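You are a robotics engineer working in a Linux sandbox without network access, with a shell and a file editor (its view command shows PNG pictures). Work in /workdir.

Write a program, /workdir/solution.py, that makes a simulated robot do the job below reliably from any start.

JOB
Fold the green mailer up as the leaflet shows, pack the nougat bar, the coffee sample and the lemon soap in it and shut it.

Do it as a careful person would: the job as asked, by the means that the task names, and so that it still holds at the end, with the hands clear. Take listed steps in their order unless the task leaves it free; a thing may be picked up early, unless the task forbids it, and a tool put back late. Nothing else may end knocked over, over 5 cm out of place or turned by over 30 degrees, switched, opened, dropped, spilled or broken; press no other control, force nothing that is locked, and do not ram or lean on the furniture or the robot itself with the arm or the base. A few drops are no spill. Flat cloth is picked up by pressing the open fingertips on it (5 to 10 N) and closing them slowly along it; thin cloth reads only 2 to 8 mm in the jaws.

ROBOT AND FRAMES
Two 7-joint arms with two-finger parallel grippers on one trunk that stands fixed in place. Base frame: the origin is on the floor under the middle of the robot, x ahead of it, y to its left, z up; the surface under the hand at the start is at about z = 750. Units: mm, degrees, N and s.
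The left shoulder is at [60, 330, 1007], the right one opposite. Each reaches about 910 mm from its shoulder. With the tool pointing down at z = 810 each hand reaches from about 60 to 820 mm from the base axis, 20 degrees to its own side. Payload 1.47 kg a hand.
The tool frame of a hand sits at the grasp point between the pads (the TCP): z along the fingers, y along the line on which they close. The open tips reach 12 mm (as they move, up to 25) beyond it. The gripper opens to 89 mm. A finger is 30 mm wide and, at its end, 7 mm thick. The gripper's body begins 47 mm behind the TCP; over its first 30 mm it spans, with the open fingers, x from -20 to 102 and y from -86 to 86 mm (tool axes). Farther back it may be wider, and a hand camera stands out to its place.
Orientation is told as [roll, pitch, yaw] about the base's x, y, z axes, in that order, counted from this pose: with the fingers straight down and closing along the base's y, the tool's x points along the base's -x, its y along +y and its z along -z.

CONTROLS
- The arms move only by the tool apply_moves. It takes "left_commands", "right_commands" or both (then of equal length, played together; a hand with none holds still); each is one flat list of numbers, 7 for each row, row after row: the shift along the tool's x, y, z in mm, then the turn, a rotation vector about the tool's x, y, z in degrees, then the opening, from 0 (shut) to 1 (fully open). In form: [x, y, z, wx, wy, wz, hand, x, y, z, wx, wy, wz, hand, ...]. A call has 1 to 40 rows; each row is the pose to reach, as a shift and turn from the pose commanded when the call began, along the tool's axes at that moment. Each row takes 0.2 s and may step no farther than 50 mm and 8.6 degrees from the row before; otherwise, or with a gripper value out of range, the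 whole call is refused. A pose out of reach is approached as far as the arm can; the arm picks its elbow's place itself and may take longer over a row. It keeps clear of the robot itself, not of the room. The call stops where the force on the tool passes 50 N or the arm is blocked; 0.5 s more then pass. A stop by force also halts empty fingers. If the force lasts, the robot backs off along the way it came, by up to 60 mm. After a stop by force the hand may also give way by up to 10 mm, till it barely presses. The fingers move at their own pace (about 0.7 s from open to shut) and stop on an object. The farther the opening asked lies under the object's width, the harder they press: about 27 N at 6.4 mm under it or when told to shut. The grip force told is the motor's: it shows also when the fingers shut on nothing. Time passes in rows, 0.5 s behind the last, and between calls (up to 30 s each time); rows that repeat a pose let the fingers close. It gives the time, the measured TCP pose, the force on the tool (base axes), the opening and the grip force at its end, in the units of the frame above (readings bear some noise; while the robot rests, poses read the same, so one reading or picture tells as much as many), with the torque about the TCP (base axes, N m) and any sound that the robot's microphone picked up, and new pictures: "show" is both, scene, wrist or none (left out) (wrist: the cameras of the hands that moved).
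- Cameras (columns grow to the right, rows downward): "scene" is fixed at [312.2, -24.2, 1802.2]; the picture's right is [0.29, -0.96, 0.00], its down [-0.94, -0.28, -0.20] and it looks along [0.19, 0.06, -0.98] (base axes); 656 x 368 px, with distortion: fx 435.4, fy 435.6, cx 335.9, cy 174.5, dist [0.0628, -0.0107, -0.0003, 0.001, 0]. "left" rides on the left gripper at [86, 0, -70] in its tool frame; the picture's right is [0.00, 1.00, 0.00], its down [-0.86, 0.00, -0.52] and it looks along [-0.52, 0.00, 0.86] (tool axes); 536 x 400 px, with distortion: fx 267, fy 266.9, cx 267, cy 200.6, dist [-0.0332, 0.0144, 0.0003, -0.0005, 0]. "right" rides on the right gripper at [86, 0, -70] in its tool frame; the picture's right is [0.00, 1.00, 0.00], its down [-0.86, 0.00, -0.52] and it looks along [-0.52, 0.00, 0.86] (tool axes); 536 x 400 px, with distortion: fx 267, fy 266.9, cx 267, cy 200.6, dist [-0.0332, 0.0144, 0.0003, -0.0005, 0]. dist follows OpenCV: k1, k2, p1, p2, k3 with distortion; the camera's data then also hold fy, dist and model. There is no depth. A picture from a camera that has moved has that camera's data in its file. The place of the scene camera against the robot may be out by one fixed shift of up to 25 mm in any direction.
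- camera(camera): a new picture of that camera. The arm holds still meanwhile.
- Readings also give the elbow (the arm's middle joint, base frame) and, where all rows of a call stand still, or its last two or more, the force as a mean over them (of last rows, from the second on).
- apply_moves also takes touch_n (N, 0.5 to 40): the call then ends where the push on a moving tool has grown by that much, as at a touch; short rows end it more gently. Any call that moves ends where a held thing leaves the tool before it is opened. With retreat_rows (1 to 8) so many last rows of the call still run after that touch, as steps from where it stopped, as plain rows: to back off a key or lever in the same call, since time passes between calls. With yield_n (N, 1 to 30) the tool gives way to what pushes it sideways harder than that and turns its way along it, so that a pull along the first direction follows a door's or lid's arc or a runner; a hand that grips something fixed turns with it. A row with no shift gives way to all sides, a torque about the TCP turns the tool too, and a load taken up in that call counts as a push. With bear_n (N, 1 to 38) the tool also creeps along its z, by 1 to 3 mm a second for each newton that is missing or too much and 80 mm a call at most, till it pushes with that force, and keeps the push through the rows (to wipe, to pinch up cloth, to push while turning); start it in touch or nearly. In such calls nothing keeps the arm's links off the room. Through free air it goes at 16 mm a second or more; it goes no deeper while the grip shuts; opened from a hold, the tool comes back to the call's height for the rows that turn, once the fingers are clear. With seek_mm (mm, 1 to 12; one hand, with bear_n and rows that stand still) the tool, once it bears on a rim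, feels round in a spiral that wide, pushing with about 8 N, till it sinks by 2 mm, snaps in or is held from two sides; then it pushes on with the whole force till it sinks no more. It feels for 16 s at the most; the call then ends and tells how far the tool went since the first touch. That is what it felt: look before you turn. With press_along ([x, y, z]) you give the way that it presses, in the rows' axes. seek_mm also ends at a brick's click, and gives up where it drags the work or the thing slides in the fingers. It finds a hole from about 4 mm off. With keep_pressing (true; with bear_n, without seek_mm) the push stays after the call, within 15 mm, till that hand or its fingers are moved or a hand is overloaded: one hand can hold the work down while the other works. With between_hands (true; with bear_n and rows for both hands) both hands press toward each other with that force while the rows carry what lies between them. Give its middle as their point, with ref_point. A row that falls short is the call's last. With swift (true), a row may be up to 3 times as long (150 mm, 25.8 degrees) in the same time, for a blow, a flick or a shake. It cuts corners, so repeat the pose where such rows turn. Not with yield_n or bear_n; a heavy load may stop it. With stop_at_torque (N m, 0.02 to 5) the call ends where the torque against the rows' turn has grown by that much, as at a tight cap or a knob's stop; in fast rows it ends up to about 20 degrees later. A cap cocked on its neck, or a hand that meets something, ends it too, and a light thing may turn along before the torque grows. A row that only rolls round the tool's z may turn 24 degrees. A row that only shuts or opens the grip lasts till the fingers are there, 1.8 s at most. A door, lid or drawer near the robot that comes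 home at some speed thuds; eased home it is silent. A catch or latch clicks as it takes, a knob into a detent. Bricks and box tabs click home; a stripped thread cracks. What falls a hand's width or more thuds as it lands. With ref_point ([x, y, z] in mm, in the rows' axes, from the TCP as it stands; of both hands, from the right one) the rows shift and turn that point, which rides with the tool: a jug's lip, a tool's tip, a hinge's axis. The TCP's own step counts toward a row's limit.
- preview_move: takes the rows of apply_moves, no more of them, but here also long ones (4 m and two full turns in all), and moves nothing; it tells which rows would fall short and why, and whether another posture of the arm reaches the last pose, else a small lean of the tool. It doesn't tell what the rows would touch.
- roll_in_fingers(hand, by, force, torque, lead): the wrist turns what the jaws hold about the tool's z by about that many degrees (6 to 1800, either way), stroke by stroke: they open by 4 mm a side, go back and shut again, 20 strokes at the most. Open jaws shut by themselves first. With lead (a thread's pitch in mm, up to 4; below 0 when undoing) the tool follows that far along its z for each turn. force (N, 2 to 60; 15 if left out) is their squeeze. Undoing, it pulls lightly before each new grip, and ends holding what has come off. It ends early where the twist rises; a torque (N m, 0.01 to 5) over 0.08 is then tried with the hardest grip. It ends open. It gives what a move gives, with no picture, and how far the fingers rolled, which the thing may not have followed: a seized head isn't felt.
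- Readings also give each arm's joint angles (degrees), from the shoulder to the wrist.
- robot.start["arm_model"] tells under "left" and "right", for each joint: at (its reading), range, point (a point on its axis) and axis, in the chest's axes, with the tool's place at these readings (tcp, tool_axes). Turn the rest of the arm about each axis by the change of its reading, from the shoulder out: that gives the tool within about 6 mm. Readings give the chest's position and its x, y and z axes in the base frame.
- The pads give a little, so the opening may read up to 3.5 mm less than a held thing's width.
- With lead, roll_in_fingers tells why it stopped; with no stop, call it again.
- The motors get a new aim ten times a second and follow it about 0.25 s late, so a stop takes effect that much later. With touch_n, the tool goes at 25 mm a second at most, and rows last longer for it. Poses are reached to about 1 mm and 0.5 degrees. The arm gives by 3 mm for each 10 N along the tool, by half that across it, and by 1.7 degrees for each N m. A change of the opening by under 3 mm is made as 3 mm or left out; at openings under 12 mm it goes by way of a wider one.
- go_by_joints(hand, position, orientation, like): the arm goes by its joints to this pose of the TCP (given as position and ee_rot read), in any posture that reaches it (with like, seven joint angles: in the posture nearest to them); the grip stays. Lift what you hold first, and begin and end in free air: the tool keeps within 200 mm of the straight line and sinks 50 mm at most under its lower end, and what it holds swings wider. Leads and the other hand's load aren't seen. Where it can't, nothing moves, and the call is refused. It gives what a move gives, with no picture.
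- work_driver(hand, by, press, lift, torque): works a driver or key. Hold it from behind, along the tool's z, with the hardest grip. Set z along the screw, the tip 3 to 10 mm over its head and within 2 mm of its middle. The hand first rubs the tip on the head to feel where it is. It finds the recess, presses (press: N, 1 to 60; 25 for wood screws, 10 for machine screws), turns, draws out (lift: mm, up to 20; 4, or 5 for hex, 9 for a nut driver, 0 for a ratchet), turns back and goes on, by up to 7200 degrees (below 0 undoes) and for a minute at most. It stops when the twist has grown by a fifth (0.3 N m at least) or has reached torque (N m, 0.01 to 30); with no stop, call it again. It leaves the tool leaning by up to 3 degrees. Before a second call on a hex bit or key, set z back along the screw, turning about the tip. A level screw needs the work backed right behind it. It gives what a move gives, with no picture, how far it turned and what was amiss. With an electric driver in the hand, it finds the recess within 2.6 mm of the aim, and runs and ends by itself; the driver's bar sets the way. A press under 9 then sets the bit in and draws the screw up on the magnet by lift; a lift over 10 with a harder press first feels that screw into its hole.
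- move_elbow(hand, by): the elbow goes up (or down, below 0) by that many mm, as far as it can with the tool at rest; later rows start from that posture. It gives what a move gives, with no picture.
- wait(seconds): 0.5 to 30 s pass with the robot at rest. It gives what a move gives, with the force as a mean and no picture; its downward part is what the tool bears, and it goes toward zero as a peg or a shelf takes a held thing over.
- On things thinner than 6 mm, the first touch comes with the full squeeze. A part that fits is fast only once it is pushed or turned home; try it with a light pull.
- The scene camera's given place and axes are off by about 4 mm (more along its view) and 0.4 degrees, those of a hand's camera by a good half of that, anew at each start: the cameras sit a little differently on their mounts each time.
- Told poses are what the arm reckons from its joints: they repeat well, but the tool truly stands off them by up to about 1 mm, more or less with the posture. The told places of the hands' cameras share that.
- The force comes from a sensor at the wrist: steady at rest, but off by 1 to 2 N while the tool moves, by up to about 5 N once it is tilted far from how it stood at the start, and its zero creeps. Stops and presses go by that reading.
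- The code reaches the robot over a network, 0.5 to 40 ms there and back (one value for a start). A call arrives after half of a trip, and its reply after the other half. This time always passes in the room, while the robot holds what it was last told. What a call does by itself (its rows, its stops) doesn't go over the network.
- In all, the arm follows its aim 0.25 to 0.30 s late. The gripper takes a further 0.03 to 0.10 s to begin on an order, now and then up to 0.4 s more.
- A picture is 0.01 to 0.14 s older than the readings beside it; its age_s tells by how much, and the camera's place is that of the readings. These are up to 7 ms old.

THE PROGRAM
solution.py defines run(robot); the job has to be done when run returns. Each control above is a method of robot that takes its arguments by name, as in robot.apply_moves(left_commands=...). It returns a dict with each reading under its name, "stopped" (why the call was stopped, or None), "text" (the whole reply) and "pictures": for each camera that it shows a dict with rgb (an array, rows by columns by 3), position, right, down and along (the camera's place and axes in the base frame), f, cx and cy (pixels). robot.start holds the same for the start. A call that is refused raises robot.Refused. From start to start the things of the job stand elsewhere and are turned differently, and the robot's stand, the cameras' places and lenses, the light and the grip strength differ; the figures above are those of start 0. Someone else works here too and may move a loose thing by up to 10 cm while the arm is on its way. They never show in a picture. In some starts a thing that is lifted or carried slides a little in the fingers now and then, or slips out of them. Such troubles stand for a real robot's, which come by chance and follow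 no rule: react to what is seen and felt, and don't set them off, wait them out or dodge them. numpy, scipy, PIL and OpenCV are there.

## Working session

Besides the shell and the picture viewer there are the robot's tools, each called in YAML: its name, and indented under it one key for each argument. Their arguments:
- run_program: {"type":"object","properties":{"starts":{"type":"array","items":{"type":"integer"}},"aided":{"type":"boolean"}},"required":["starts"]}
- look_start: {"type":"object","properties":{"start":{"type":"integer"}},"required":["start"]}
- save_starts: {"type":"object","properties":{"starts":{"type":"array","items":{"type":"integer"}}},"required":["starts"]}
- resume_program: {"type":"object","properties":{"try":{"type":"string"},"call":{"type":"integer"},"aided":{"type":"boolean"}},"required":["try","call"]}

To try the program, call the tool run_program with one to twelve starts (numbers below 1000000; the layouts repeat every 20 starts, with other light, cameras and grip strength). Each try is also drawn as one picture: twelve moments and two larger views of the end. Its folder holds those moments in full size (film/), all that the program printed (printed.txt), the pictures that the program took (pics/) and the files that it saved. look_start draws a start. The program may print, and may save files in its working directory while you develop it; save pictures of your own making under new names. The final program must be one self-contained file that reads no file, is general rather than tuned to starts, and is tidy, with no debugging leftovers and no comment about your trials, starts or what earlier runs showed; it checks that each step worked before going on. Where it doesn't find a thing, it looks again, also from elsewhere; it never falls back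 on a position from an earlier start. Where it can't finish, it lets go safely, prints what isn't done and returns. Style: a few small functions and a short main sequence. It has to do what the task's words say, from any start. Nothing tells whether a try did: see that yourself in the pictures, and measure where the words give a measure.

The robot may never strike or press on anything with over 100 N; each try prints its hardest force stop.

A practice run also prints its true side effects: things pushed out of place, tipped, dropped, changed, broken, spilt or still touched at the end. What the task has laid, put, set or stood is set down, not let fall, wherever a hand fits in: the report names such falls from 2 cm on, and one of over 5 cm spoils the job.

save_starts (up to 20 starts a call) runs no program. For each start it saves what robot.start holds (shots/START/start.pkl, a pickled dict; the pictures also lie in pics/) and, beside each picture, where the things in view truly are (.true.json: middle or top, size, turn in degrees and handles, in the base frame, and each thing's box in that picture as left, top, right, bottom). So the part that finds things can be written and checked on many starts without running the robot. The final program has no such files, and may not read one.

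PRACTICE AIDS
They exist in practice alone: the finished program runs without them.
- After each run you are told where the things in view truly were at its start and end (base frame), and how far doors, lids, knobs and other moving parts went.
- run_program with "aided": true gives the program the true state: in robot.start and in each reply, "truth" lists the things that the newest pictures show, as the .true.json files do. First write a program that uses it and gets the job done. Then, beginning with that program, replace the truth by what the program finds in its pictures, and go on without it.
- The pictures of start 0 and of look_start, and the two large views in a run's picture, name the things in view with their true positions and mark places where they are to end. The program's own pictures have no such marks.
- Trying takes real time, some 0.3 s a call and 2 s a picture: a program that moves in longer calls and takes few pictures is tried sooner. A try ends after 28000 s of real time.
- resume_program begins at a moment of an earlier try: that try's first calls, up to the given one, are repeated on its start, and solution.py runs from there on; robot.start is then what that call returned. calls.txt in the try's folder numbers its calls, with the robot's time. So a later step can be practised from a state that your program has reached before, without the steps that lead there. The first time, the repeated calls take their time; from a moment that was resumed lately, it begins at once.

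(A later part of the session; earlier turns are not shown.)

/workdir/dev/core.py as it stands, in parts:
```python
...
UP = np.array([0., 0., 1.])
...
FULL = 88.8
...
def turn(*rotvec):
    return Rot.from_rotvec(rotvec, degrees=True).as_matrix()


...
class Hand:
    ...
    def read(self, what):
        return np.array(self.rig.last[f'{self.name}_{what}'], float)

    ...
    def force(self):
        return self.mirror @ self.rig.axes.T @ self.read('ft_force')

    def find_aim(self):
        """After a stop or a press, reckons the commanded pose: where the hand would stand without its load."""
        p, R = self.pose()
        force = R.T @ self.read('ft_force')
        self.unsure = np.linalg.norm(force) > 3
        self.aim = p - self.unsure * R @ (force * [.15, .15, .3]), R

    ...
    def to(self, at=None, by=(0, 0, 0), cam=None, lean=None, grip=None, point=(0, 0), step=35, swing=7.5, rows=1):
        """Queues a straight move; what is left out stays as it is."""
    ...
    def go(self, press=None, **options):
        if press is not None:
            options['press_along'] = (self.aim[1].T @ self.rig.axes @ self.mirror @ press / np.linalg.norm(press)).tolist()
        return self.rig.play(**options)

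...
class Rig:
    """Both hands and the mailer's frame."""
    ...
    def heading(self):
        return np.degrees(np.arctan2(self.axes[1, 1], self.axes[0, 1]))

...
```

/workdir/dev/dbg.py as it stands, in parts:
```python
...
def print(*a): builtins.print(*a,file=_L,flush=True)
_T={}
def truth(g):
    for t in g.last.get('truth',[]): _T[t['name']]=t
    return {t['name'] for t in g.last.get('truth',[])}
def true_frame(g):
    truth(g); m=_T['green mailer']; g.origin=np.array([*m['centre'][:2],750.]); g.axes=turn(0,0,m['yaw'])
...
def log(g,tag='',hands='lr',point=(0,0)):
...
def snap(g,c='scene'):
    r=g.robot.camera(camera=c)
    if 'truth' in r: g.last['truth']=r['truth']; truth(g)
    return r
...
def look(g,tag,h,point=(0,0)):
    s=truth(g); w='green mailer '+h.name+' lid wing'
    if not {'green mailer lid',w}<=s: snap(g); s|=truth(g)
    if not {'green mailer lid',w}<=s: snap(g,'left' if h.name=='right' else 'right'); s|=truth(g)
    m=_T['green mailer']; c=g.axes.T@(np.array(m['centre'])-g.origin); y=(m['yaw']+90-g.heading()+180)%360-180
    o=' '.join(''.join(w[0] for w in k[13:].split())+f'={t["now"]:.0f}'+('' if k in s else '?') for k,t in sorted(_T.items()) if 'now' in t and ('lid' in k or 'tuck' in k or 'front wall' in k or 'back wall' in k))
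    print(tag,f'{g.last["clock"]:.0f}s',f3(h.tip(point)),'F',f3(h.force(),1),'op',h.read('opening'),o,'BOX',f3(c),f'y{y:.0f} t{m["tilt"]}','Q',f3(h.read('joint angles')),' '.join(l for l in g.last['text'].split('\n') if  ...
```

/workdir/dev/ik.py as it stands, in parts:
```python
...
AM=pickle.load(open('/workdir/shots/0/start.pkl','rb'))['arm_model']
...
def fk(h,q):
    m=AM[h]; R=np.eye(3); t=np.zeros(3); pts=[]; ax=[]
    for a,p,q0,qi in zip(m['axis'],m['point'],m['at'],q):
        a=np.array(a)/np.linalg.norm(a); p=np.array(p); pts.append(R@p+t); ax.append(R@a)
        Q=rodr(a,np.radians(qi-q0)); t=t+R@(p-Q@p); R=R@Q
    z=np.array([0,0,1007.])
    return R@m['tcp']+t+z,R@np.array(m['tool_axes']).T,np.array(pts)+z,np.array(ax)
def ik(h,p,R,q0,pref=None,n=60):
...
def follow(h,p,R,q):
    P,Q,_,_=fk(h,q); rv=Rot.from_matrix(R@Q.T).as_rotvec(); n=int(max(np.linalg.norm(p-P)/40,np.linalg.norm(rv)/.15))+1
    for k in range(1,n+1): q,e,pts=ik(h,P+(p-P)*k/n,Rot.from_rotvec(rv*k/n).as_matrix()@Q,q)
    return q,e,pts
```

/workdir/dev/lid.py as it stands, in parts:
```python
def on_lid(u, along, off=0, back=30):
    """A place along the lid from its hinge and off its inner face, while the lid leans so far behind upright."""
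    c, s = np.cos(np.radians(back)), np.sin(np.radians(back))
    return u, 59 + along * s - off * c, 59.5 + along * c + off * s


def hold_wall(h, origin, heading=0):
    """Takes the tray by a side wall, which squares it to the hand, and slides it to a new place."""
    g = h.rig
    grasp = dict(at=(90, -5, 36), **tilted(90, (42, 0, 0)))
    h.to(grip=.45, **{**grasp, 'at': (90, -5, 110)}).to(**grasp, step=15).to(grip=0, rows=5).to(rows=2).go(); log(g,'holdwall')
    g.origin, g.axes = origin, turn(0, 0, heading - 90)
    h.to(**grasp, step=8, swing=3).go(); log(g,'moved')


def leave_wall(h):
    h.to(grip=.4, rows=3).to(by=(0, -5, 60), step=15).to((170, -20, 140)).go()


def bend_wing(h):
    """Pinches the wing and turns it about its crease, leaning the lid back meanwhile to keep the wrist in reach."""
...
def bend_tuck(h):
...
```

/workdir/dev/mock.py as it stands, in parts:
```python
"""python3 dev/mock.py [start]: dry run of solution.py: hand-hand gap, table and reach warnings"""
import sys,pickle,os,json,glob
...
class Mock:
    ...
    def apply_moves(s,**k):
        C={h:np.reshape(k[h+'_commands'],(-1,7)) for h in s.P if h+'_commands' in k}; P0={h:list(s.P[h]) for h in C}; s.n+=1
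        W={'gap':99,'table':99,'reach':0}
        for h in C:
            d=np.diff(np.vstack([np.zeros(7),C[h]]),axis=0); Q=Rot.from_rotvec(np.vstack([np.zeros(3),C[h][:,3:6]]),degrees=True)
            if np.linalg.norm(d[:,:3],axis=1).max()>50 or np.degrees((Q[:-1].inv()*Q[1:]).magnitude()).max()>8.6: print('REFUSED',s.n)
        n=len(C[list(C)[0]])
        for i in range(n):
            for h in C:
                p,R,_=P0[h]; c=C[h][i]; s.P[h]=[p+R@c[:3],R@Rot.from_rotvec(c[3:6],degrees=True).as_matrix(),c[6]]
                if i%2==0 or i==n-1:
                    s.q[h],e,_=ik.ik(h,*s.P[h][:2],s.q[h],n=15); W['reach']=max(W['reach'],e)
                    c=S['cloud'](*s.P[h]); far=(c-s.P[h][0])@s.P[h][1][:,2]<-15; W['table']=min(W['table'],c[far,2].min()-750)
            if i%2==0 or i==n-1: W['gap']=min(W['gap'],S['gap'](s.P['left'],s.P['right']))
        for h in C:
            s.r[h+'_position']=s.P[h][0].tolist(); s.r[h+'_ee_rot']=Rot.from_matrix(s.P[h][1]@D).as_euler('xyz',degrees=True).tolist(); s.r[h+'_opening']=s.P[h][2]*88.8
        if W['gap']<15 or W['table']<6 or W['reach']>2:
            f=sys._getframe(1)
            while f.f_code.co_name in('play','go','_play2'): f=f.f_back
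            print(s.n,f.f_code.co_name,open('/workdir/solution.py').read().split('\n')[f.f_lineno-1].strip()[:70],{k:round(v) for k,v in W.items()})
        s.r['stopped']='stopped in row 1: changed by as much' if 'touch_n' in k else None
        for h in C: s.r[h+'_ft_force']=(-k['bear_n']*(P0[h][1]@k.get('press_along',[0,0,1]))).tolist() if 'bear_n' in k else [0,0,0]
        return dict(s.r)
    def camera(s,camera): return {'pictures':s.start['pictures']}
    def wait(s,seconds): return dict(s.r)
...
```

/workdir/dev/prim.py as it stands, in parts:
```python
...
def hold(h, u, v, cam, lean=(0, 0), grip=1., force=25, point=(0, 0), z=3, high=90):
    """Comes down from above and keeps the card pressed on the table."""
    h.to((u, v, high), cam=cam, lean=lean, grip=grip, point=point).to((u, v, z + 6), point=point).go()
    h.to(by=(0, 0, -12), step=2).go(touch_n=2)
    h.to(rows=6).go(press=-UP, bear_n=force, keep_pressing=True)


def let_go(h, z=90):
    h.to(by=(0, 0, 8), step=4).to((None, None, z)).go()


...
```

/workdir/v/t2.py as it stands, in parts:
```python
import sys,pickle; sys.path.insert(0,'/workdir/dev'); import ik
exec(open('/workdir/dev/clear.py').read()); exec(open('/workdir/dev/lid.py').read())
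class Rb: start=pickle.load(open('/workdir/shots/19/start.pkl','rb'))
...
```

```bash
cd /workdir
python3 - <<'E'
s=open('dev/mock.py').read()
s=s.replace("    def camera(s","""    def move_elbow(s,hand,by):
        q=np.array(s.q[hand],float); lo,hi=np.array(ik.AM[hand]['range']).T
        for i in range(120):
            P,Q,pts,ax=ik.fk(hand,q); n=np.linalg.svd(np.vstack([np.cross(ax,P-pts).T/300,ax.T]))[2][-1]
            dz=np.cross(ax[:3],pts[3]-pts[:3])[:,2]@n[:3]
            if abs(dz)<3: break
            q2=q+2*n*np.sign(dz*by)
            if (q2<lo).any() or (q2>hi).any(): break
            q=ik.ik(hand,*s.P[hand][:2],q2)[0]
        s.q[hand]=q; s.r[hand+'_joint angles']=q.tolist(); return dict(s.r)
    def camera(s""")
s=s.replace("W={'gap':99,'table':99,'reach':0}","W={'gap':99,'table':99,'reach':0,'margin':99}")
s=s.replace("W['reach']=max(W['reach'],e)","W['reach']=max(W['reach'],e); lo,hi=np.array(ik.AM[h]['range']).T; W['margin']=min(W['margin'],np.minimum(s.q[h]-lo,hi-s.q[h]).min())")
s=s.replace("or W['reach']>2:","or W['reach']>2 or W['margin']<8:")
s=s.replace("{k:round(v) for k,v in W.items()})","{k:round(v) for k,v in W.items()},[np.round(s.q[h]).astype(int).tolist() for h in C])")
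s=s.replace("if i%2==0 or i==n-1:\n                    s.q","if True:\n                    s.q")
open('dev/mock.py','w').write(s)
s=open('dev/lid.py').read()
s=s.replace("def hold_wall(",'''def rest(h):
    """Takes the hand up and aside and raises its elbow, so that its next job starts from a known posture."""
    g = h.rig
    home = h.mirror @ g.axes.T @ ([370, -270 * h.side, 1010] - g.origin)
    h.to(list(home), cam=90 - h.side * g.heading(), lean=(0, 0)).go()
    g.last = g.robot.move_elbow(hand=h.name, by=400); print('rest',h.name,h.read('joint angles'),h.read('elbow'),g.last['clock'])


def hold_wall(''')
open('dev/lid.py','w').write(s)
E
cat > dev/e10.py <<'E'
def main(robot):
    g=Rig(robot); L,R=g.hands
    truth(g); true_frame(g); rest(L); rest(R)
    hold_wall(L,np.array([400.,0,750])); bend_wing(R); rest(R)
    leave_wall(L); rest(L); hold_wall(R,np.array([400.,0,750]))
    bend_wing(L); bend_tuck(L); rest(L)
    leave_wall(R); rest(R); snap(g,'left'); snap(g,'right'); snap(g); log(g,'done')
    L.to(rows=1).go()
E
dev/B prim lid e10; python3 dev/mock.py 19
```

```text
12 leave_wall h.to(grip=.4, rows=3).to(by=(0, -5, 60), step=15).to((170, -20, 140)). {'gap': 99, 'table': 59, 'reach': 0, 'margin': 4} [[9, -45, 31, 177, -23, 10, 60]]
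29 leave_wall h.to(grip=.4, rows=3).to(by=(0, -5, 60), step=15).to((170, -20, 140)). {'gap': 99, 'table': 59, 'reach': 0, 'margin': 4} [[9, -45, 32, 177, -20, 9, 58]]
start 19 calls 31
```

resume_program:
  try: "046_start19"
  call: 120
  aided: true

```text
start 19: the program ran to its end; ended at 369 s after 24 calls; force stops 0; side effects: sample box right side is still touched; sample box right inner is still touched; picture: runs/050_start19/film.png
truly, at the start (base frame, mm): green mailer middle [435.0, 9.0, 751.0], turned -84.0 degrees; nougat bar middle [524.0, 352.0, 767.0], turned 99.0 degrees; green mailer inside top [439.0, 10.0, 753.0], turned -84.0 degrees; coffee sample middle [514.0, -423.0, 767.0], turned 5.0 degrees; lemon soap middle [499.0, -332.0, 767.0], turned 14.0 degrees; green mailer left outer wall middle [421.0, 131.0, 751.0], turned to -0.0 degrees (shut 90.0, open 0.0); green mailer left back ear middle [508.0, 134.0, 751.0], turned to 0.0 degrees (shut 90.0, open 0.0); green mailer left wall top middle [418.0, 163.0, 751.0], turned to 0.0 degrees (shut 90.0, open 0.0); green mailer left inner wall middle [414.0, 195.0, 751.0], turned to 0.0 degrees (shut 90.0, open 0.0); green mailer back wall middle [522.0, 19.0, 751.0], turned to -0.0 degrees (shut 90.0, open 0.0); green mailer left front ear middle [336.0, 115.0, 751.0], turned to -0.0 degrees (shut 90.0, open 0.0); green mailer front wall middle [348.0, 0.0, 751.0], turned to 0.0 degrees (shut 90.0, open 0.0); green mailer left lid wing middle [598.0, 131.0, 751.0], turned to 0.0 degrees (shut 90.0, open 0.0); green mailer lid middle [608.0, 28.0, 751.0], turned to -0.0 degrees (shut 90.0, open 0.0); green mailer right inner wall middle [455.0, -176.0, 751.0],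 turned to 0.0 degrees (shut 90.0, open 0.0); green mailer right outer wall middle [448.0, -112.0, 751.0], turned to -0.0 degrees (shut 90.0, open 0.0)
truly, at the end (base frame, mm): green mailer middle [401.0, 0.0, 752.0], turned -90.0 degrees; nougat bar middle [524.0, 352.0, 767.0], turned 99.0 degrees; green mailer inside top [405.0, 0.0, 753.0], turned -90.0 degrees; coffee sample middle [514.0, -423.0, 767.0], turned 5.0 degrees; lemon soap middle [499.0, -332.0, 767.0], turned 14.0 degrees; green mailer right wall top middle [401.0, -90.0, 809.0], turned to 91.2 degrees (shut 90.0, open 0.0); green mailer right inner wall middle [401.0, -87.0, 781.0], turned to 89.3 degrees (shut 90.0, open 0.0); green mailer right outer wall middle [402.0, -94.0, 781.0], turned to 89.6 degrees (shut 90.0, open 0.0); green mailer front wall middle [342.0, 0.0, 780.0], turned to 89.6 degrees (shut 90.0, open 0.0); green mailer right lid wing middle [474.0, -89.0, 870.0], turned to 70.6 degrees (shut 90.0, open 0.0); green mailer back wall middle [460.0, 0.0, 781.0], turned to 90.4 degrees (shut 90.0, open 0.0); green mailer lid middle [490.0, 0.0, 858.0], turned to -32.6 degrees (shut 90.0, open 0.0); green mailer left lid wing middle [491.0, 104.0, 859.0], turned to 0.3 degrees (shut 90.0, open 0.0); green mailer left inner wall middle [401.0, 86.0, 781.0], turned to 87.4 degrees (shut 90.0, open 0.0); green mailer left wall top middle [401.0, 90.0, 809.0], turned to 91.9 degrees (shut 90.0, open 0.0); green mailer left outer wall middle [401.0, 93.0, 781.0], turned to 89.5 degrees (shut 90.0, open 0.0)
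truly, parts that move: green mailer left outer wall turns from 90 (shut) to 0 (open) degrees: -0 at the start, -0 to 90 on the way, 89.5 at the end; green mailer left back ear turns from 90 (shut) to 0 (open) degrees: 0 at the start, 0 to 89.6 on the way, 89.5 at the end; green mailer left wall top turns from 90 (shut) to 0 (open) degrees: 0 at the start, 0 to 93.2 on the way, 91.9 at the end; green mailer left inner wall turns from 90 (shut) to 0 (open) degrees: 0 at the start, 0 to 87.4 on the way, 87.4 at the end; green mailer back wall turns from 90 (shut) to 0 (open) degrees: -0 at the start, -0 to 90.5 on the way, 90.4 at the end; green mailer left front ear turns from 90 (shut) to 0 (open) degrees: -0 at the start, -0 to 89.6 on the way, 89.5 at the end; green mailer front wall turns from 90 (shut) to 0 (open) degrees: 0 at the start, 0 to 89.6 on the way, 89.6 at the end; green mailer left lid wing turns from 90 (shut) to 0 (open) degrees: 0 at the start, 0 to 0.3 on the way, 0.3 at the end
```

```bash
cd /workdir; dev/L 420; tail -1 $(ls -d runs/* | tail -1)/calls.txt | cut -c1-150
```

```text
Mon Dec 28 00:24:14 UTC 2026
/workdir/runs/050_start19
rest left [  77.8   -5.2  -62.5  108.2  175.1  -74.1 -163.4] [ 105.2  342.  1301. ] 318.8
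rest right [ 25.6 -33.2 -11.3 135.3  -6.3  77.3  17.6] [ -41.  -390.  1280.1] 322.7
holdwall329s |l 89.8 -4.2 36.6 F 0.0 -0.2 2.7 |r 258.1 -89.0 260.0 F -0.4 0.5 -0.6 | bw=89 fw=89 lbe=90 lfe=90 liw=87 low=90 lwt=93 l=-30 rbe=90? rfe=90? riw=88 row=90? rwt=91 
moved   330s |l 89.9 -4.8 36.5 F 0.4 0.7 0.1 |r 269.9 -30.9 259.9 F -0.4 0.3 -0.5 | bw=89 fw=89 lbe=90 lfe=90 liw=87 low=90 lwt=93 l=-30 rbe=90? rfe=90? riw=88 row=90? rwt=91 
pinch 337s 106 93 128 F -0.7 0.1 0.0 op 2.8 bw=90 fw=89 llw=0 l=-26 rlw=0 tf=-1? BOX 1 -0 2 y0 t0 Q 34 26 -37 116 68 88 -113 
bend40 340s 101 91 131 F 0.5 1.4 0.2 op 3.2 bw=90 fw=89 llw=0 l=-36 rlw=39 tf=-1? BOX 1 -0 2 y-1 t0 Q 51 -1 -36 138 59 42 -67 
bend90 343s 82 95 132 F 0.5 1.5 -0.4 op 3.2 bw=90 fw=89 llw=0? l=-43 rlw=89 tf=-1 BOX 0 0 2 y0 t0 Q 51 1 -18 130 -10 40 40 
bend120 344s 70 93 132 F 1.0 1.6 0.5 op 2.8 bw=90 fw=89 llw=0? l=-40 rlw=120 tf=-1 BOX 0 0 2 y0 t0 Q 62 17 -19 110 -22 65 74 
bend140 346s 64 94 130 F 1.8 1.7 1.1 op 2.8 bw=90 fw=90 llw=0? l=-38 rlw=140 tf=-1 BOX 0 0 2 y0 t0 Q 64 33 -20 90 -20 84 86 
off 351s 96 59 202 F -1.1 0.1 -0.5 op 22.0 bw=90 fw=90 llw=0 l=-33 rlw=71 tf=-1 BOX 1 1 2 y0 t0 Q 53 -20 -20 143 -18 36 38 
rest right [ 40.4 -35.9 -22.5 135.1 -13.1  78.7  24.4] [ -27.9 -431.1 1273.1] 353.4
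rest left [  87.4   -7.4  -70.1  108.2  172.8  -74.4 -160.7] [ 108.   351.9 1300. ] 359.8
holdwall365s |l 270.2 -29.5 260.9 F 0.2 0.6 0.3 |r 90.2 -4.6 36.6 F -0.6 -1.0 3.1 | bw=90 fw=90 lbe=90? lfe=90 liw=87 low=90 lwt=92 l=-33 rbe=90? rfe=90? riw=89 rlw=71 row=90 rwt=91 BOX 0 2 1 y0 t0 
moved   366s |l 270.2 -29.5 260.9 F 0.2 0.6 0.3 |r 90.2 -4.6 36.6 F -1.7 0.5 1.8 | bw=90 fw=90 lbe=90? lfe=90 liw=87 low=90 lwt=92 l=-33 rbe=90? rfe=90? riw=89 rlw=71 row=90 rwt=91 BOX 0 2 1 y0 t0 
!! bend_wing 477 368.7 out of reach ['left_joint angles: [137.3, -95.8, -59.9, 92.9, 121.1, -94.8, -175.4]', 'left hand out of reach, approached as far as the arm can: row 10 (row 10: joint 6, 7 at its end (1 is at the shoulder); short by 12.0 mm and 5.0 degrees)', 'right_joint angles: [3.6, 0.0, 40.5, 153.8, -102.7, 28.5, 140.1]', "left joints allow a turn about the tool's z of: [0.0, -360.0]"]
abort   369s |l 208.4 68.2 188.2 F 0.2 0.3 0.6 |r 90.2 -4.9 36.5 F -1.5 0.6 2.0 | bw=90 fw=90 lbe=90? lfe=90 liw=87 low=90? lwt=92 l=-33 rbe=90? rfe=90? riw=89 rlw=71 row=90 rwt=91 left hand out of reach, approached as far as the arm can: row 10 (row 10: joint 6, 7 at its end (1 is at the shoulder); short by 12.0 mm and 5.0 degrees)
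144 368.7 s camera
```

```bash
cd /workdir
python3 - <<'E'
s=open('dev/mock.py').read()
s=s.replace("    def camera(s","""    def go_by_joints(s,hand,position,orientation,like):
        s.P[hand][:2]=np.array(position),Rot.from_euler('xyz',orientation,degrees=True).as_matrix()@D
        s.q[hand]=ik.follow(hand,*s.P[hand][:2],like)[0]; s.r[hand+'_joint angles']=s.q[hand].tolist(); s.r[hand+'_position']=list(position); s.r[hand+'_ee_rot']=list(orientation); return dict(s.r)
    def camera(s""")
s=s.replace("        for h in C:\n            s.r[h+'_position']","        for h in C:\n            s.r[h+'_joint angles']=list(s.q[h]); s.r[h+'_position']")
open('dev/mock.py','w').write(s)
s=open('dev/lid.py').read()
a=s.index('def rest'); b=s.index('def hold_wall')
s=s[:a]+'''EASY = [12, -32, 0, 126, 0, 85, 12]


def rest(h):
    """Takes the hand up and aside and eases its joints, so that its next job starts from a known posture."""
    g = h.rig
    home = h.mirror @ g.axes.T @ ([370, -270 * h.side, 1050] - g.origin)
    h.to(list(home), cam=90 - h.side * g.heading(), lean=(0, 0)).go(); print('rest0',h.name,h.read('joint angles'),g.last['clock'])
    if abs(h.read('joint angles') - EASY).max() > 30:
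        g.last = g.robot.go_by_joints(hand=h.name, position=list(h.read('position')), orientation=list(h.read('ee_rot')), like=EASY)
        h.find_aim(); print('rest',h.name,h.read('joint angles'),h.read('elbow'),g.last['clock'],g.last['text'][-150:])


'''+s[b:]
s=s.replace("h.to(grip=.4, rows=3).to(by=(0, -5, 60), step=15).to((170, -20, 140)).go()","h.to(grip=.4, rows=3).to(by=(0, 0, 45), step=15).to((150, -10, 130), lean=(0, -20)).go()")
open('dev/lid.py','w').write(s)
E
dev/B prim lid e10; python3 dev/mock.py 19; tail -3 /tmp/log.txt
```

```text
start 19 calls 31
rest0 left [ 33.73540191 -33.4916607  -16.53415223 128.15896453  -9.07795099  84.29424588  20.74026425] 0.0
rest0 right [ 16.31268968 -31.82411433  -3.93617742 128.3439762   -2.09248966  83.41841284  13.19825003] 0.0
done    0s |l 270.0 -30.0 300.0 F 0.0 0.0 0.0 |r 270.0 -30.0 300.0 F 0.0 0.0 0.0 |  BOX -9 35 1 y6 t0 
```

resume_program:
  try: "046_start19"
  call: 120
  aided: true

```text
start 19: the program ran to its end; ended at 419 s after 39 calls; force stops 0; side effects: none; picture: runs/051_start19/film.png
truly, at the start (base frame, mm): green mailer middle [435.0, 9.0, 751.0], turned -84.0 degrees; nougat bar middle [524.0, 352.0, 767.0], turned 99.0 degrees; green mailer inside top [439.0, 10.0, 753.0], turned -84.0 degrees; coffee sample middle [514.0, -423.0, 767.0], turned 5.0 degrees; lemon soap middle [499.0, -332.0, 767.0], turned 14.0 degrees; green mailer left outer wall middle [421.0, 131.0, 751.0], turned to -0.0 degrees (shut 90.0, open 0.0); green mailer left back ear middle [508.0, 134.0, 751.0], turned to 0.0 degrees (shut 90.0, open 0.0); green mailer left wall top middle [418.0, 163.0, 751.0], turned to 0.0 degrees (shut 90.0, open 0.0); green mailer left inner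 wall middle [414.0, 195.0, 751.0], turned to 0.0 degrees (shut 90.0, open 0.0); green mailer back wall middle [522.0, 19.0, 751.0], turned to -0.0 degrees (shut 90.0, open 0.0); green mailer left front ear middle [336.0, 115.0, 751.0], turned to -0.0 degrees (shut 90.0, open 0.0); green mailer front wall middle [348.0, 0.0, 751.0], turned to 0.0 degrees (shut 90.0, open 0.0); green mailer left lid wing middle [598.0, 131.0, 751.0], turned to 0.0 degrees (shut 90.0, open 0.0); green mailer lid middle [608.0, 28.0, 751.0], turned to -0.0 degrees (shut 90.0, open 0.0); green mailer right inner wall middle [455.0, -176.0, 751.0], turned to 0.0 degrees (shut 90.0, open 0.0); green mailer right outer wall middle [448.0, -112.0, 751.0], turned to -0.0 degrees (shut 90.0, open 0.0)
truly, at the end (base frame, mm): green mailer middle [401.0, 0.0, 751.0], turned -90.0 degrees; green mailer inside top [405.0, 0.0, 753.0], turned -90.0 degrees; coffee sample middle [514.0, -423.0, 767.0], turned 5.0 degrees; lemon soap middle [499.0, -332.0, 767.0], turned 14.0 degrees; green mailer right lid wing middle [479.0, -89.0, 869.0], turned to 71.0 degrees (shut 90.0, open 0.0); green mailer left lid wing middle [479.0, 89.0, 869.0], turned to 70.8 degrees (shut 90.0, open 0.0); green mailer right wall top middle [401.0, -91.0, 810.0], turned to 89.3 degrees (shut 90.0, open 0.0); green mailer left wall top middle [400.0, 90.0, 809.0], turned to 91.7 degrees (shut 90.0, open 0.0); green mailer tuck flap middle [517.0, 0.0, 924.0], turned to 63.8 degrees (shut 90.0, open 0.0); green mailer right outer wall middle [401.0, -94.0, 781.0], turned to 89.5 degrees (shut 90.0, open 0.0); green mailer left outer wall middle [400.0, 93.0, 781.0], turned to 89.5 degrees (shut 90.0, open 0.0); green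 mailer right front ear middle [368.0, -90.0, 779.0], turned to 89.5 degrees (shut 90.0, open 0.0); green mailer left front ear middle [367.0, 90.0, 779.0], turned to 89.5 degrees (shut 90.0, open 0.0); green mailer right inner wall middle [401.0, -87.0, 781.0], turned to 90.0 degrees (shut 90.0, open 0.0); green mailer left inner wall middle [400.0, 86.0, 781.0], turned to 87.6 degrees (shut 90.0, open 0.0); right sample board middle [507.0, -379.0, 754.0], turned 9.0 degrees
truly, parts that move: green mailer left outer wall turns from 90 (shut) to 0 (open) degrees: -0 at the start, -0 to 90.1 on the way, 89.5 at the end; green mailer left back ear turns from 90 (shut) to 0 (open) degrees: 0 at the start, 0 to 89.7 on the way, 89.5 at the end; green mailer left wall top turns from 90 (shut) to 0 (open) degrees: 0 at the start, 0 to 93.1 on the way, 91.7 at the end; green mailer left inner wall turns from 90 (shut) to 0 (open) degrees: 0 at the start, 0 to 87.6 on the way, 87.6 at the end; green mailer back wall turns from 90 (shut) to 0 (open) degrees: -0 at the start, -0 to 90 on the way, 89.9 at the end; green mailer left front ear turns from 90 (shut) to 0 (open) degrees: -0 at the start, -0 to 89.7 on the way, 89.5 at the end; green mailer front wall turns from 90 (shut) to 0 (open) degrees: 0 at the start, 0 to 89.7 on the way, 89.7 at the end; green mailer left lid wing turns from 90 (shut) to 0 (open) degrees: 0 at the start, 0 to 139.6 on the way, 70.8 at the end
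```

```bash
cd /workdir; dev/L 320 | grep -v "^bend[49]0\|^moved"; tail -1 $(ls -d runs/* | tail -1)/calls.txt | cut -c1-150
```

```text
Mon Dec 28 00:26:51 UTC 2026
/workdir/runs/051_start19
rest0 left [  80.1   -5.1  -64.3  101.4  175.3  -80.9 -163.6] 318.0
rest left [ 11.3 -31.5  -0.3 128.   -0.1  83.7  10.9] [ -45.8  352.  1284. ] 327.6 , 89.9, 84.9]
rest0 right [108.5 -75.6 -43.  122.5 -48.4 117.4  68.2] 329.5
rest right [ 11.3 -32.5  -0.2 128.8  -0.1  83.2  11.4] [ -51. -352. 1282.] 333.0 , 83.2, 11.4]
holdwall338s |l 90.2 -5.1 35.7 F 0.6 -1.7 6.3 |r 257.9 -90.0 300.8 F -0.6 0.7 -0.4 | bw=89 fw=89 lbe=90 lfe=90 liw=88 low=90 lwt=93 l=-30 rbe=90? rfe=90? riw=88 row=90? rwt=91 
pinch 346s 105 94 126 F -0.8 -0.9 -0.1 op 2.8 bw=90 fw=90 llw=0 l=-27 rlw=0 tf=-1? BOX 0 1 2 y0 t0 Q 17 23 -18 116 62 82 -110 
bend120 354s 69 93 130 F 0.1 0.4 -1.0 op 3.2 bw=90 fw=90 llw=0? l=-40 rlw=120 tf=-1 BOX 0 0 2 y0 t0 Q 46 16 -3 109 -26 67 77 
bend140 355s 63 93 128 F 1.3 0.7 -0.2 op 3.2 bw=90 fw=90 llw=0? l=-38 rlw=140 tf=-1 BOX -1 0 2 y0 t0 Q 51 32 -5 88 -26 88 90 
off 360s 95 60 200 F -1.1 0.0 -1.0 op 22.0 bw=90 fw=90 llw=0 l=-33 rlw=71 tf=-1 BOX 0 1 2 y0 t0 Q 38 -18 -6 143 -9 35 32 
rest0 right [ 32.5 -33.1 -15.8 128.   -8.4  84.2  20. ] 361.9
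rest0 left [ 16.4 -31.8  -4.  128.4  -2.1  83.4  13.5] 366.6
holdwall372s |l 269.6 -30.0 299.7 F 0.2 0.6 0.2 |r 89.8 -4.6 35.2 F -1.2 -0.4 -0.4 | bw=90 fw=90 lbe=90? lfe=90 liw=88 low=90 lwt=92 l=-33 rbe=90? rfe=90? riw=89 rlw=71 row=90 rwt=91 
pinch 380s 105 93 127 F -0.1 0.3 0.7 op 2.8 bw=90 fw=90 llw=0 l=-27 rlw=71 tf=-1? BOX 0 0 2 y0 t0 Q 24 24 -25 116 64 85 -111 
bend120 387s 70 93 130 F 1.8 1.5 1.1 op 2.8 bw=90 fw=90 llw=120 l=-40 rlw=71 tf=-1 BOX 1 -0 1 y0 t0 Q 52 16 -10 110 -24 66 76 
bend140 389s 63 94 128 F 2.3 1.8 1.7 op 2.8 bw=90 fw=90 llw=140 l=-38 rlw=71 tf=-1 BOX 1 -0 2 y0 t0 Q 56 32 -11 89 -23 86 89 
off 394s 95 60 201 F 0.5 0.7 0.1 op 22.0 bw=90 fw=90 llw=71 l=-33 rlw=71 tf=-1 BOX 1 1 2 y0 t0 Q 44 -19 -12 143 -12 36 34 
pinch 400s 35 108 179 F -0.0 0.9 0.2 op 2.8 bw=90 fw=90 llw=71 l=-22 rlw=71 tf=-0 BOX 0 1 2 y0 t0 Q 38 33 -15 73 17 95 -67 
bend32 402s 34 126 168 F -0.0 1.3 3.8 op 2.8 bw=90 fw=90 llw=71 l=-34 rlw=71 tf=30 BOX 0 1 2 y0 t0 Q 46 20 -17 95 8 69 -63 
bend64 403s 35 143 150 F -1.1 1.2 3.2 op 2.8 bw=88 fw=90 llw=71 l=-46 rlw=71 tf=63 BOX 0 0 2 y0 t0 Q 52 12 -19 114 -7 42 -51 
bend96 404s 34 154 127 F -0.8 2.0 4.0 op 2.8 bw=88 fw=90 llw=71 l=-59 rlw=71 tf=95 BOX 0 0 2 y0 t0 Q 66 12 -33 127 -41 19 -19 
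bend128 406s 35 160 97 F 0.5 1.6 3.3 op 2.8 bw=88 fw=90 llw=71 l=-74 rlw=71 tf=128 BOX 0 0 2 y0 t0 Q 84 23 -52 126 -101 14 48 
off 409s 35 96 230 F 0.5 0.6 0.0 op 36.0 bw=90 fw=90 llw=71 l=-37 rlw=71 tf=64 BOX 0 0 2 y0 t0 Q 70 -5 -29 122 -25 46 -35 
rest0 left [ 46.7 -36.4 -25.2 127.9 -14.8  85.9  27.2] 412.3
rest left [ 11.1 -31.8   0.1 128.3  -0.2  83.5  11.2] [ -47.9  350.9 1284. ] 413.8 -19.4, 131.7]
rest0 right [ 27.6 -32.6 -12.2 128.3  -6.4  83.7  17.9] 418.5
done    418s |l 269.9 -30.2 300.7 F 0.4 0.7 0.1 |r 269.2 -29.6 299.7 F -0.5 0.9 -1.4 | bw=90? fw=90? lbe=90? lfe=90 liw=88 llw=71 low=90 lwt=92 l=-37? rbe=90? rfe=90 riw=90 rlw=71 row=90 rwt=89 tf=64 
159 419.2 s apply_moves
```

```bash
cd /workdir
cat > dev/V <<'E'
#!/usr/bin/env python3
import cv2,glob,sys,numpy as np
r=sorted(glob.glob('/workdir/runs/*'))[-1]; f=sorted(glob.glob(r+'/pics/*.png'))
a=sys.argv[1:] or ['-3','-2','-1']; f=[f[int(i)] for i in a]; print([x.split('/')[-1] for x in f])
im=[cv2.imread(x) for x in f]; im=[cv2.resize(i,(int(i.shape[1]*400/i.shape[0]),400)) for i in im]
cv2.imwrite('/workdir/v/a.png',np.hstack(im))
E
chmod +x dev/V; dev/V
```

```text
['203_left.png', '204_right.png', '205_scene.png']
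```

View /workdir/v/a.png

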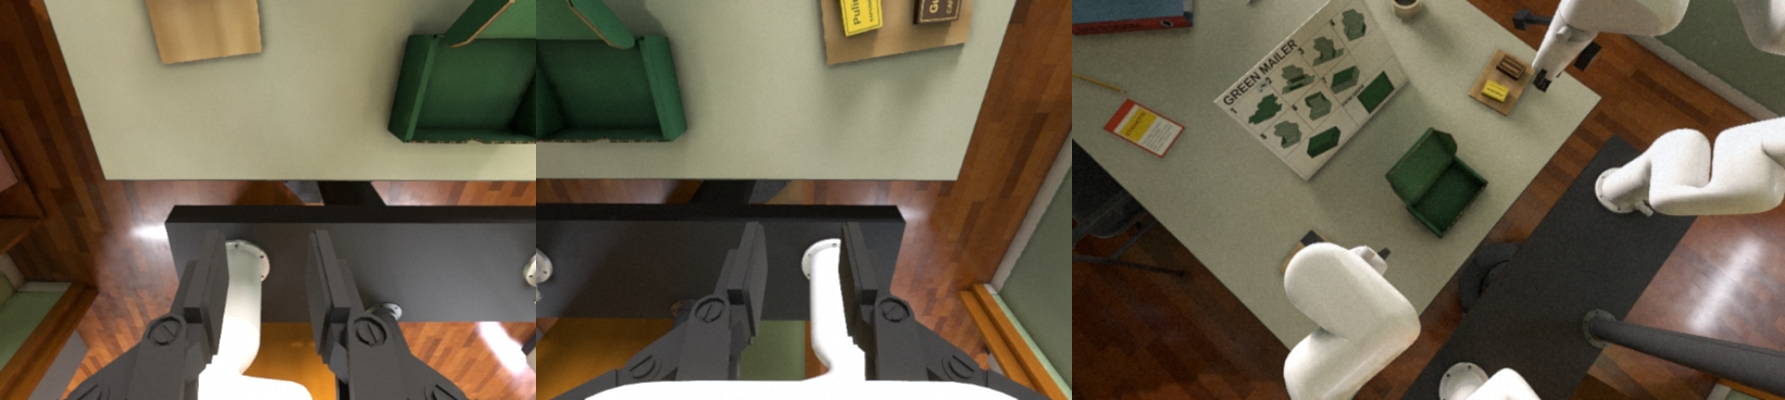

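```bash
cd /workdir; cat > dev/shut.py <<'E'


def press_wall(h):
    """Holds the tray down by the top of a side wall, leaning out of the lid's way."""
    edge = (0, h.side * 0 - 2)
    hold(h, 95, -18, 90, lean=(35, 0), grip=0, force=25, z=64, high=130); log(h.rig,'presswall')


def shut_lid(h):
    """The rear finger brings the lid down; the front finger bends the tuck flap in behind the front wall."""
    g = h.rig
    rear = (0, -1)
    def ride(slope, along, width, **options):
        return h.to(on_lid(10, along, -1.5 - 3.2 * np.sin(np.radians(slope)), 90 - slope), grip=width / FULL, point=rear, **options)
    h.to((10, 153, 250), cam=0, lean=(0, 0), grip=.9, point=rear).to((10, 153, 150), point=rear, step=20).go(); look(g,'astride',h,rear)
    h.to((10, 100, 150), point=rear, step=10).go(); look(g,'fwd',h,rear)
    for slope in (100, 90, 80, 70, 62, 55, 48, 40, 30):
        ride(slope, 95, 76, step=6)
        if slope < 75: h.go(); look(g,f'psi{slope}',h,rear)
    ride(30, 82, 61, rows=4).go(); look(g,'over',h,rear)
    ride(30, 50, 60, step=5).go(); look(g,'tuck',h,rear)
    ride(24, 50, 60, rows=3).go(); look(g,'24',h,rear)
    ride(17, 50, 61, rows=3).go(); look(g,'17',h,rear)
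    ride(10, 65, 72, rows=5).go(); look(g,'10',h,rear)
    ride(3, 95, 60, rows=6).go(); look(g,'3',h,rear)
    for f in (5, 12, 20):
        h.to(rows=6).go(press=-UP, bear_n=f); look(g,f'press{f}',h,rear)
    h.to(by=(0, 0, 30), step=5).go(); look(g,'up',h,rear)
    h.to(by=(0, 0, 100)).go(); look(g,'up',h,rear)
E
cat > dev/e11.py <<'E'
def pack(h,name,width,u,z,cam):
    g=h.rig; snap(g); t=_T[name]
    c=h.mirror@g.axes.T@(np.array(t['centre'])-g.origin); d=h.mirror@g.axes.T@turn(0,0,t['yaw'])[:,0]
    a=np.degrees(np.arctan2(d[1],d[0])); a=(a-90)%180+90
    h.to((c[0],c[1],150),cam=a,lean=(0,0),grip=(width+20)/FULL).to((c[0],c[1],c[2]-2),step=20).to(grip=(width-4)/FULL,rows=3).to(rows=3).go()
    print(name,'grip',h.read('opening'),h.read('finger_force')); h.holding=True
    h.to(by=(0,0,75),step=15).to((u+100,4,92),cam=cam).to((u,4,92)).go(); print('F',h.force())
    h.to((u,4,z+12),step=15).go(); h.to((u,4,z+2),step=2).go(touch_n=2.5); log(g,'down',h.name[0]); h.holding=False
    h.to(grip=(width+6)/FULL,rows=3).to(by=(0,0,80),step=15).go(); rest(h); snap(g); print(_T[name])
def main(robot):
    g=Rig(robot); L,R=g.hands
    truth(g); true_frame(g)
    if robot.start['clock']<425:
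        pack(R,'lemon soap',44,-33,3,270); pack(R,'coffee sample',48,30,3,270); pack(L,'nougat bar',32,0,21,180)
    true_frame(g); press_wall(L); true_frame(g); shut_lid(R); let_go(L,120); rest(L); rest(R); wait(g,10); snap(g); look(g,'end',R)
E
dev/B prim lid shut e11; python3 dev/mock.py 19
```

```text
2 pack h.to(by=(0,0,75),step=15).to((u+100,4,92),cam=cam).to((u,4,92)).go();  {'gap': 1, 'table': 74, 'reach': 0, 'margin': 17} [[77, 21, -35, 111, 15, 52, -152]]
3 pack h.to((u,4,z+12),step=15).go(); h.to((u,4,z+2),step=2).go(touch_n=2.5); {'gap': 1, 'table': 59, 'reach': 0, 'margin': 19} [[74, 30, -31, 114, 22, 43, -156]]
4 pack h.to((u,4,z+12),step=15).go(); h.to((u,4,z+2),step=2).go(touch_n=2.5); {'gap': 1, 'table': 49, 'reach': 0, 'margin': 18} [[74, 31, -31, 114, 23, 41, -157]]
5 pack h.to(grip=(width+6)/FULL,rows=3).to(by=(0,0,80),step=15).go(); rest(h) {'gap': 1, 'table': 49, 'reach': 0, 'margin': 18} [[77, 22, -35, 112, 16, 51, -153]]
6 rest h.to(list(home), cam=90 - h.side * g.heading(), lean=(0, 0)).go(); pri {'gap': 0, 'table': 99, 'reach': 0, 'margin': 30} [[49, -37, -27, 128, -16, 86, 28]]
7 pack h.to((c[0],c[1],150),cam=a,lean=(0,0),grip=(width+20)/FULL).to((c[0],c {'gap': 99, 'table': 53, 'reach': 0, 'margin': 3} [[105, -37, -114, 127, -48, 47, -163]]
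8 pack h.to(by=(0,0,75),step=15).to((u+100,4,92),cam=cam).to((u,4,92)).go();  {'gap': 4, 'table': 74, 'reach': 0, 'margin': 6} [[157, -27, -113, 119, -31, 54, -125]]
9 pack h.to((u,4,z+12),step=15).go(); h.to((u,4,z+2),step=2).go(touch_n=2.5); {'gap': 4, 'table': 59, 'reach': 0, 'margin': 10} [[165, -35, -124, 121, -41, 46, -119]]
10 pack h.to((u,4,z+12),step=15).go(); h.to((u,4,z+2),step=2).go(touch_n=2.5); {'gap': 4, 'table': 49, 'reach': 0, 'margin': 9} [[166, -36, -125, 121, -42, 45, -118]]
11 pack h.to(grip=(width+6)/FULL,rows=3).to(by=(0,0,80),step=15).go(); rest(h) {'gap': 4, 'table': 43, 'reach': 0, 'margin': 8} [[158, -28, -114, 119, -32, 53, -124]]
12 rest h.to(list(home), cam=90 - h.side * g.heading(), lean=(0, 0)).go(); pri {'gap': 13, 'table': 99, 'reach': 0, 'margin': 20} [[121, 52, -137, 126, 33, 96, -25]]
start 19 calls 43
```

resume_program:
  try: "051_start19"
  call: 159
  aided: true

```text
start 19: the program ran to its end; ended at 433 s after 6 calls; force stops 1, the hardest at 66 N; side effects: sample box right roll is still touched; sample soap is still touched; picture: runs/052_start19/film.png
truly, at the start (base frame, mm): green mailer middle [435.0, 9.0, 751.0], turned -84.0 degrees; nougat bar middle [524.0, 352.0, 767.0], turned 99.0 degrees; green mailer inside top [439.0, 10.0, 753.0], turned -84.0 degrees; coffee sample middle [514.0, -423.0, 767.0], turned 5.0 degrees; lemon soap middle [499.0, -332.0, 767.0], turned 14.0 degrees; green mailer left outer wall middle [421.0, 131.0, 751.0], turned to -0.0 degrees (shut 90.0, open 0.0); green mailer left back ear middle [508.0, 134.0, 751.0], turned to 0.0 degrees (shut 90.0, open 0.0); green mailer left wall top middle [418.0, 163.0, 751.0], turned to 0.0 degrees (shut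 90.0, open 0.0); green mailer left inner wall middle [414.0, 195.0, 751.0], turned to 0.0 degrees (shut 90.0, open 0.0); green mailer back wall middle [522.0, 19.0, 751.0], turned to -0.0 degrees (shut 90.0, open 0.0); green mailer left front ear middle [336.0, 115.0, 751.0], turned to -0.0 degrees (shut 90.0, open 0.0); green mailer front wall middle [348.0, 0.0, 751.0], turned to 0.0 degrees (shut 90.0, open 0.0); green mailer left lid wing middle [598.0, 131.0, 751.0], turned to 0.0 degrees (shut 90.0, open 0.0); green mailer lid middle [608.0, 28.0, 751.0], turned to -0.0 degrees (shut 90.0, open 0.0); green mailer right inner wall middle [455.0, -176.0, 751.0], turned to 0.0 degrees (shut 90.0, open 0.0); green mailer right outer wall middle [448.0, -112.0, 751.0], turned to -0.0 degrees (shut 90.0, open 0.0)
truly, at the end (base frame, mm): green mailer middle [375.0, 105.0, 751.0], turned -74.0 degrees; green mailer inside top [378.0, 106.0, 753.0], turned -74.0 degrees; coffee sample middle [514.0, -423.0, 767.0], turned 5.0 degrees; lemon soap middle [407.0, 38.0, 819.0], turned 180.0 degrees; green mailer right wall top middle [399.0, 18.0, 809.0], turned to 92.8 degrees (shut 90.0, open 0.0); green mailer right inner wall middle [398.0, 22.0, 781.0], turned to 86.5 degrees (shut 90.0, open 0.0); green mailer right outer wall middle [400.0, 15.0, 781.0], turned to 89.9 degrees (shut 90.0, open 0.0); green mailer right lid wing middle [466.0, 38.0, 871.0], turned to 71.2 degrees (shut 90.0, open 0.0); green mailer right front ear middle [367.0, 9.0, 779.0], turned to 89.6 degrees (shut 90.0, open 0.0); green mailer back wall middle [431.0, 121.0, 781.0], turned to 90.0 degrees (shut 90.0, open 0.0); green mailer lid middle [458.0, 128.0, 860.0], turned to -29.3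 degrees (shut 90.0, open 0.0); green mailer front wall middle [318.0, 88.0, 780.0], turned to 89.7 degrees (shut 90.0, open 0.0); green mailer tuck flap middle [472.0, 132.0, 931.0], turned to 63.6 degrees (shut 90.0, open 0.0); green mailer left wall top middle [350.0, 191.0, 809.0], turned to 91.7 degrees (shut 90.0, open 0.0); green mailer left inner wall middle [351.0, 188.0, 781.0], turned to 87.6 degrees (shut 90.0, open 0.0); green mailer left outer wall middle [349.0, 195.0, 781.0], turned to 89.5 degrees (shut 90.0, open 0.0)
truly, parts that move: green mailer left outer wall turns from 90 (shut) to 0 (open) degrees: -0 at the start, -0 to 90.1 on the way, 89.5 at the end; green mailer left back ear turns from 90 (shut) to 0 (open) degrees: 0 at the start, 0 to 89.7 on the way, 89.5 at the end; green mailer left wall top turns from 90 (shut) to 0 (open) degrees: 0 at the start, 0 to 93.1 on the way, 91.7 at the end; green mailer left inner wall turns from 90 (shut) to 0 (open) degrees: 0 at the start, 0 to 87.6 on the way, 87.6 at the end; green mailer back wall turns from 90 (shut) to 0 (open) degrees: -0 at the start, -0 to 90 on the way, 90 at the end; green mailer left front ear turns from 90 (shut) to 0 (open) degrees: -0 at the start, -0 to 89.7 on the way, 89.5 at the end; green mailer front wall turns from 90 (shut) to 0 (open) degrees: 0 at the start, 0 to 89.7 on the way, 89.7 at the end; green mailer left lid wing turns from 90 (shut) to 0 (open) degrees: 0 at the start, 0 to 139.6 on the way, 70.5 at the end
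```

```bash
cd /workdir; dev/L 220 | grep -v "^rest"; tail -1 $(ls -d runs/* | tail -1)/calls.txt | cut -c1-150
```

```text
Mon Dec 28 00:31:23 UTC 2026
/workdir/runs/052_start19
lemon soap grip 44.0 18.8
F [-0.8  0.7 -1.6]
!! pack 540 432.9 stopped in row 6 (right hand): the force on the tool passed its limit at 66 N (the readings are from after the ['left_joint angles: [11.2, -31.9, 0.0, 128.5, -0.3, 83.3, 11.3]', 'right_joint angles: [52
abort   433s |l 270.2 -31.4 300.1 F 0.4 0.8 0.3 |r -37.4 7.7 59.4 F 0.9 -0.8 3.7 | bw=90 fw=90 lfe=90? liw=88? llw=70? low=90? lwt=92 l=-29 rbe=90 rfe=90 riw=86 rlw=71 row=90 rwt=93 tf=64 BOX -105 -26 1 y16 t0 STOP:row 6
165 432.9 s camera
```

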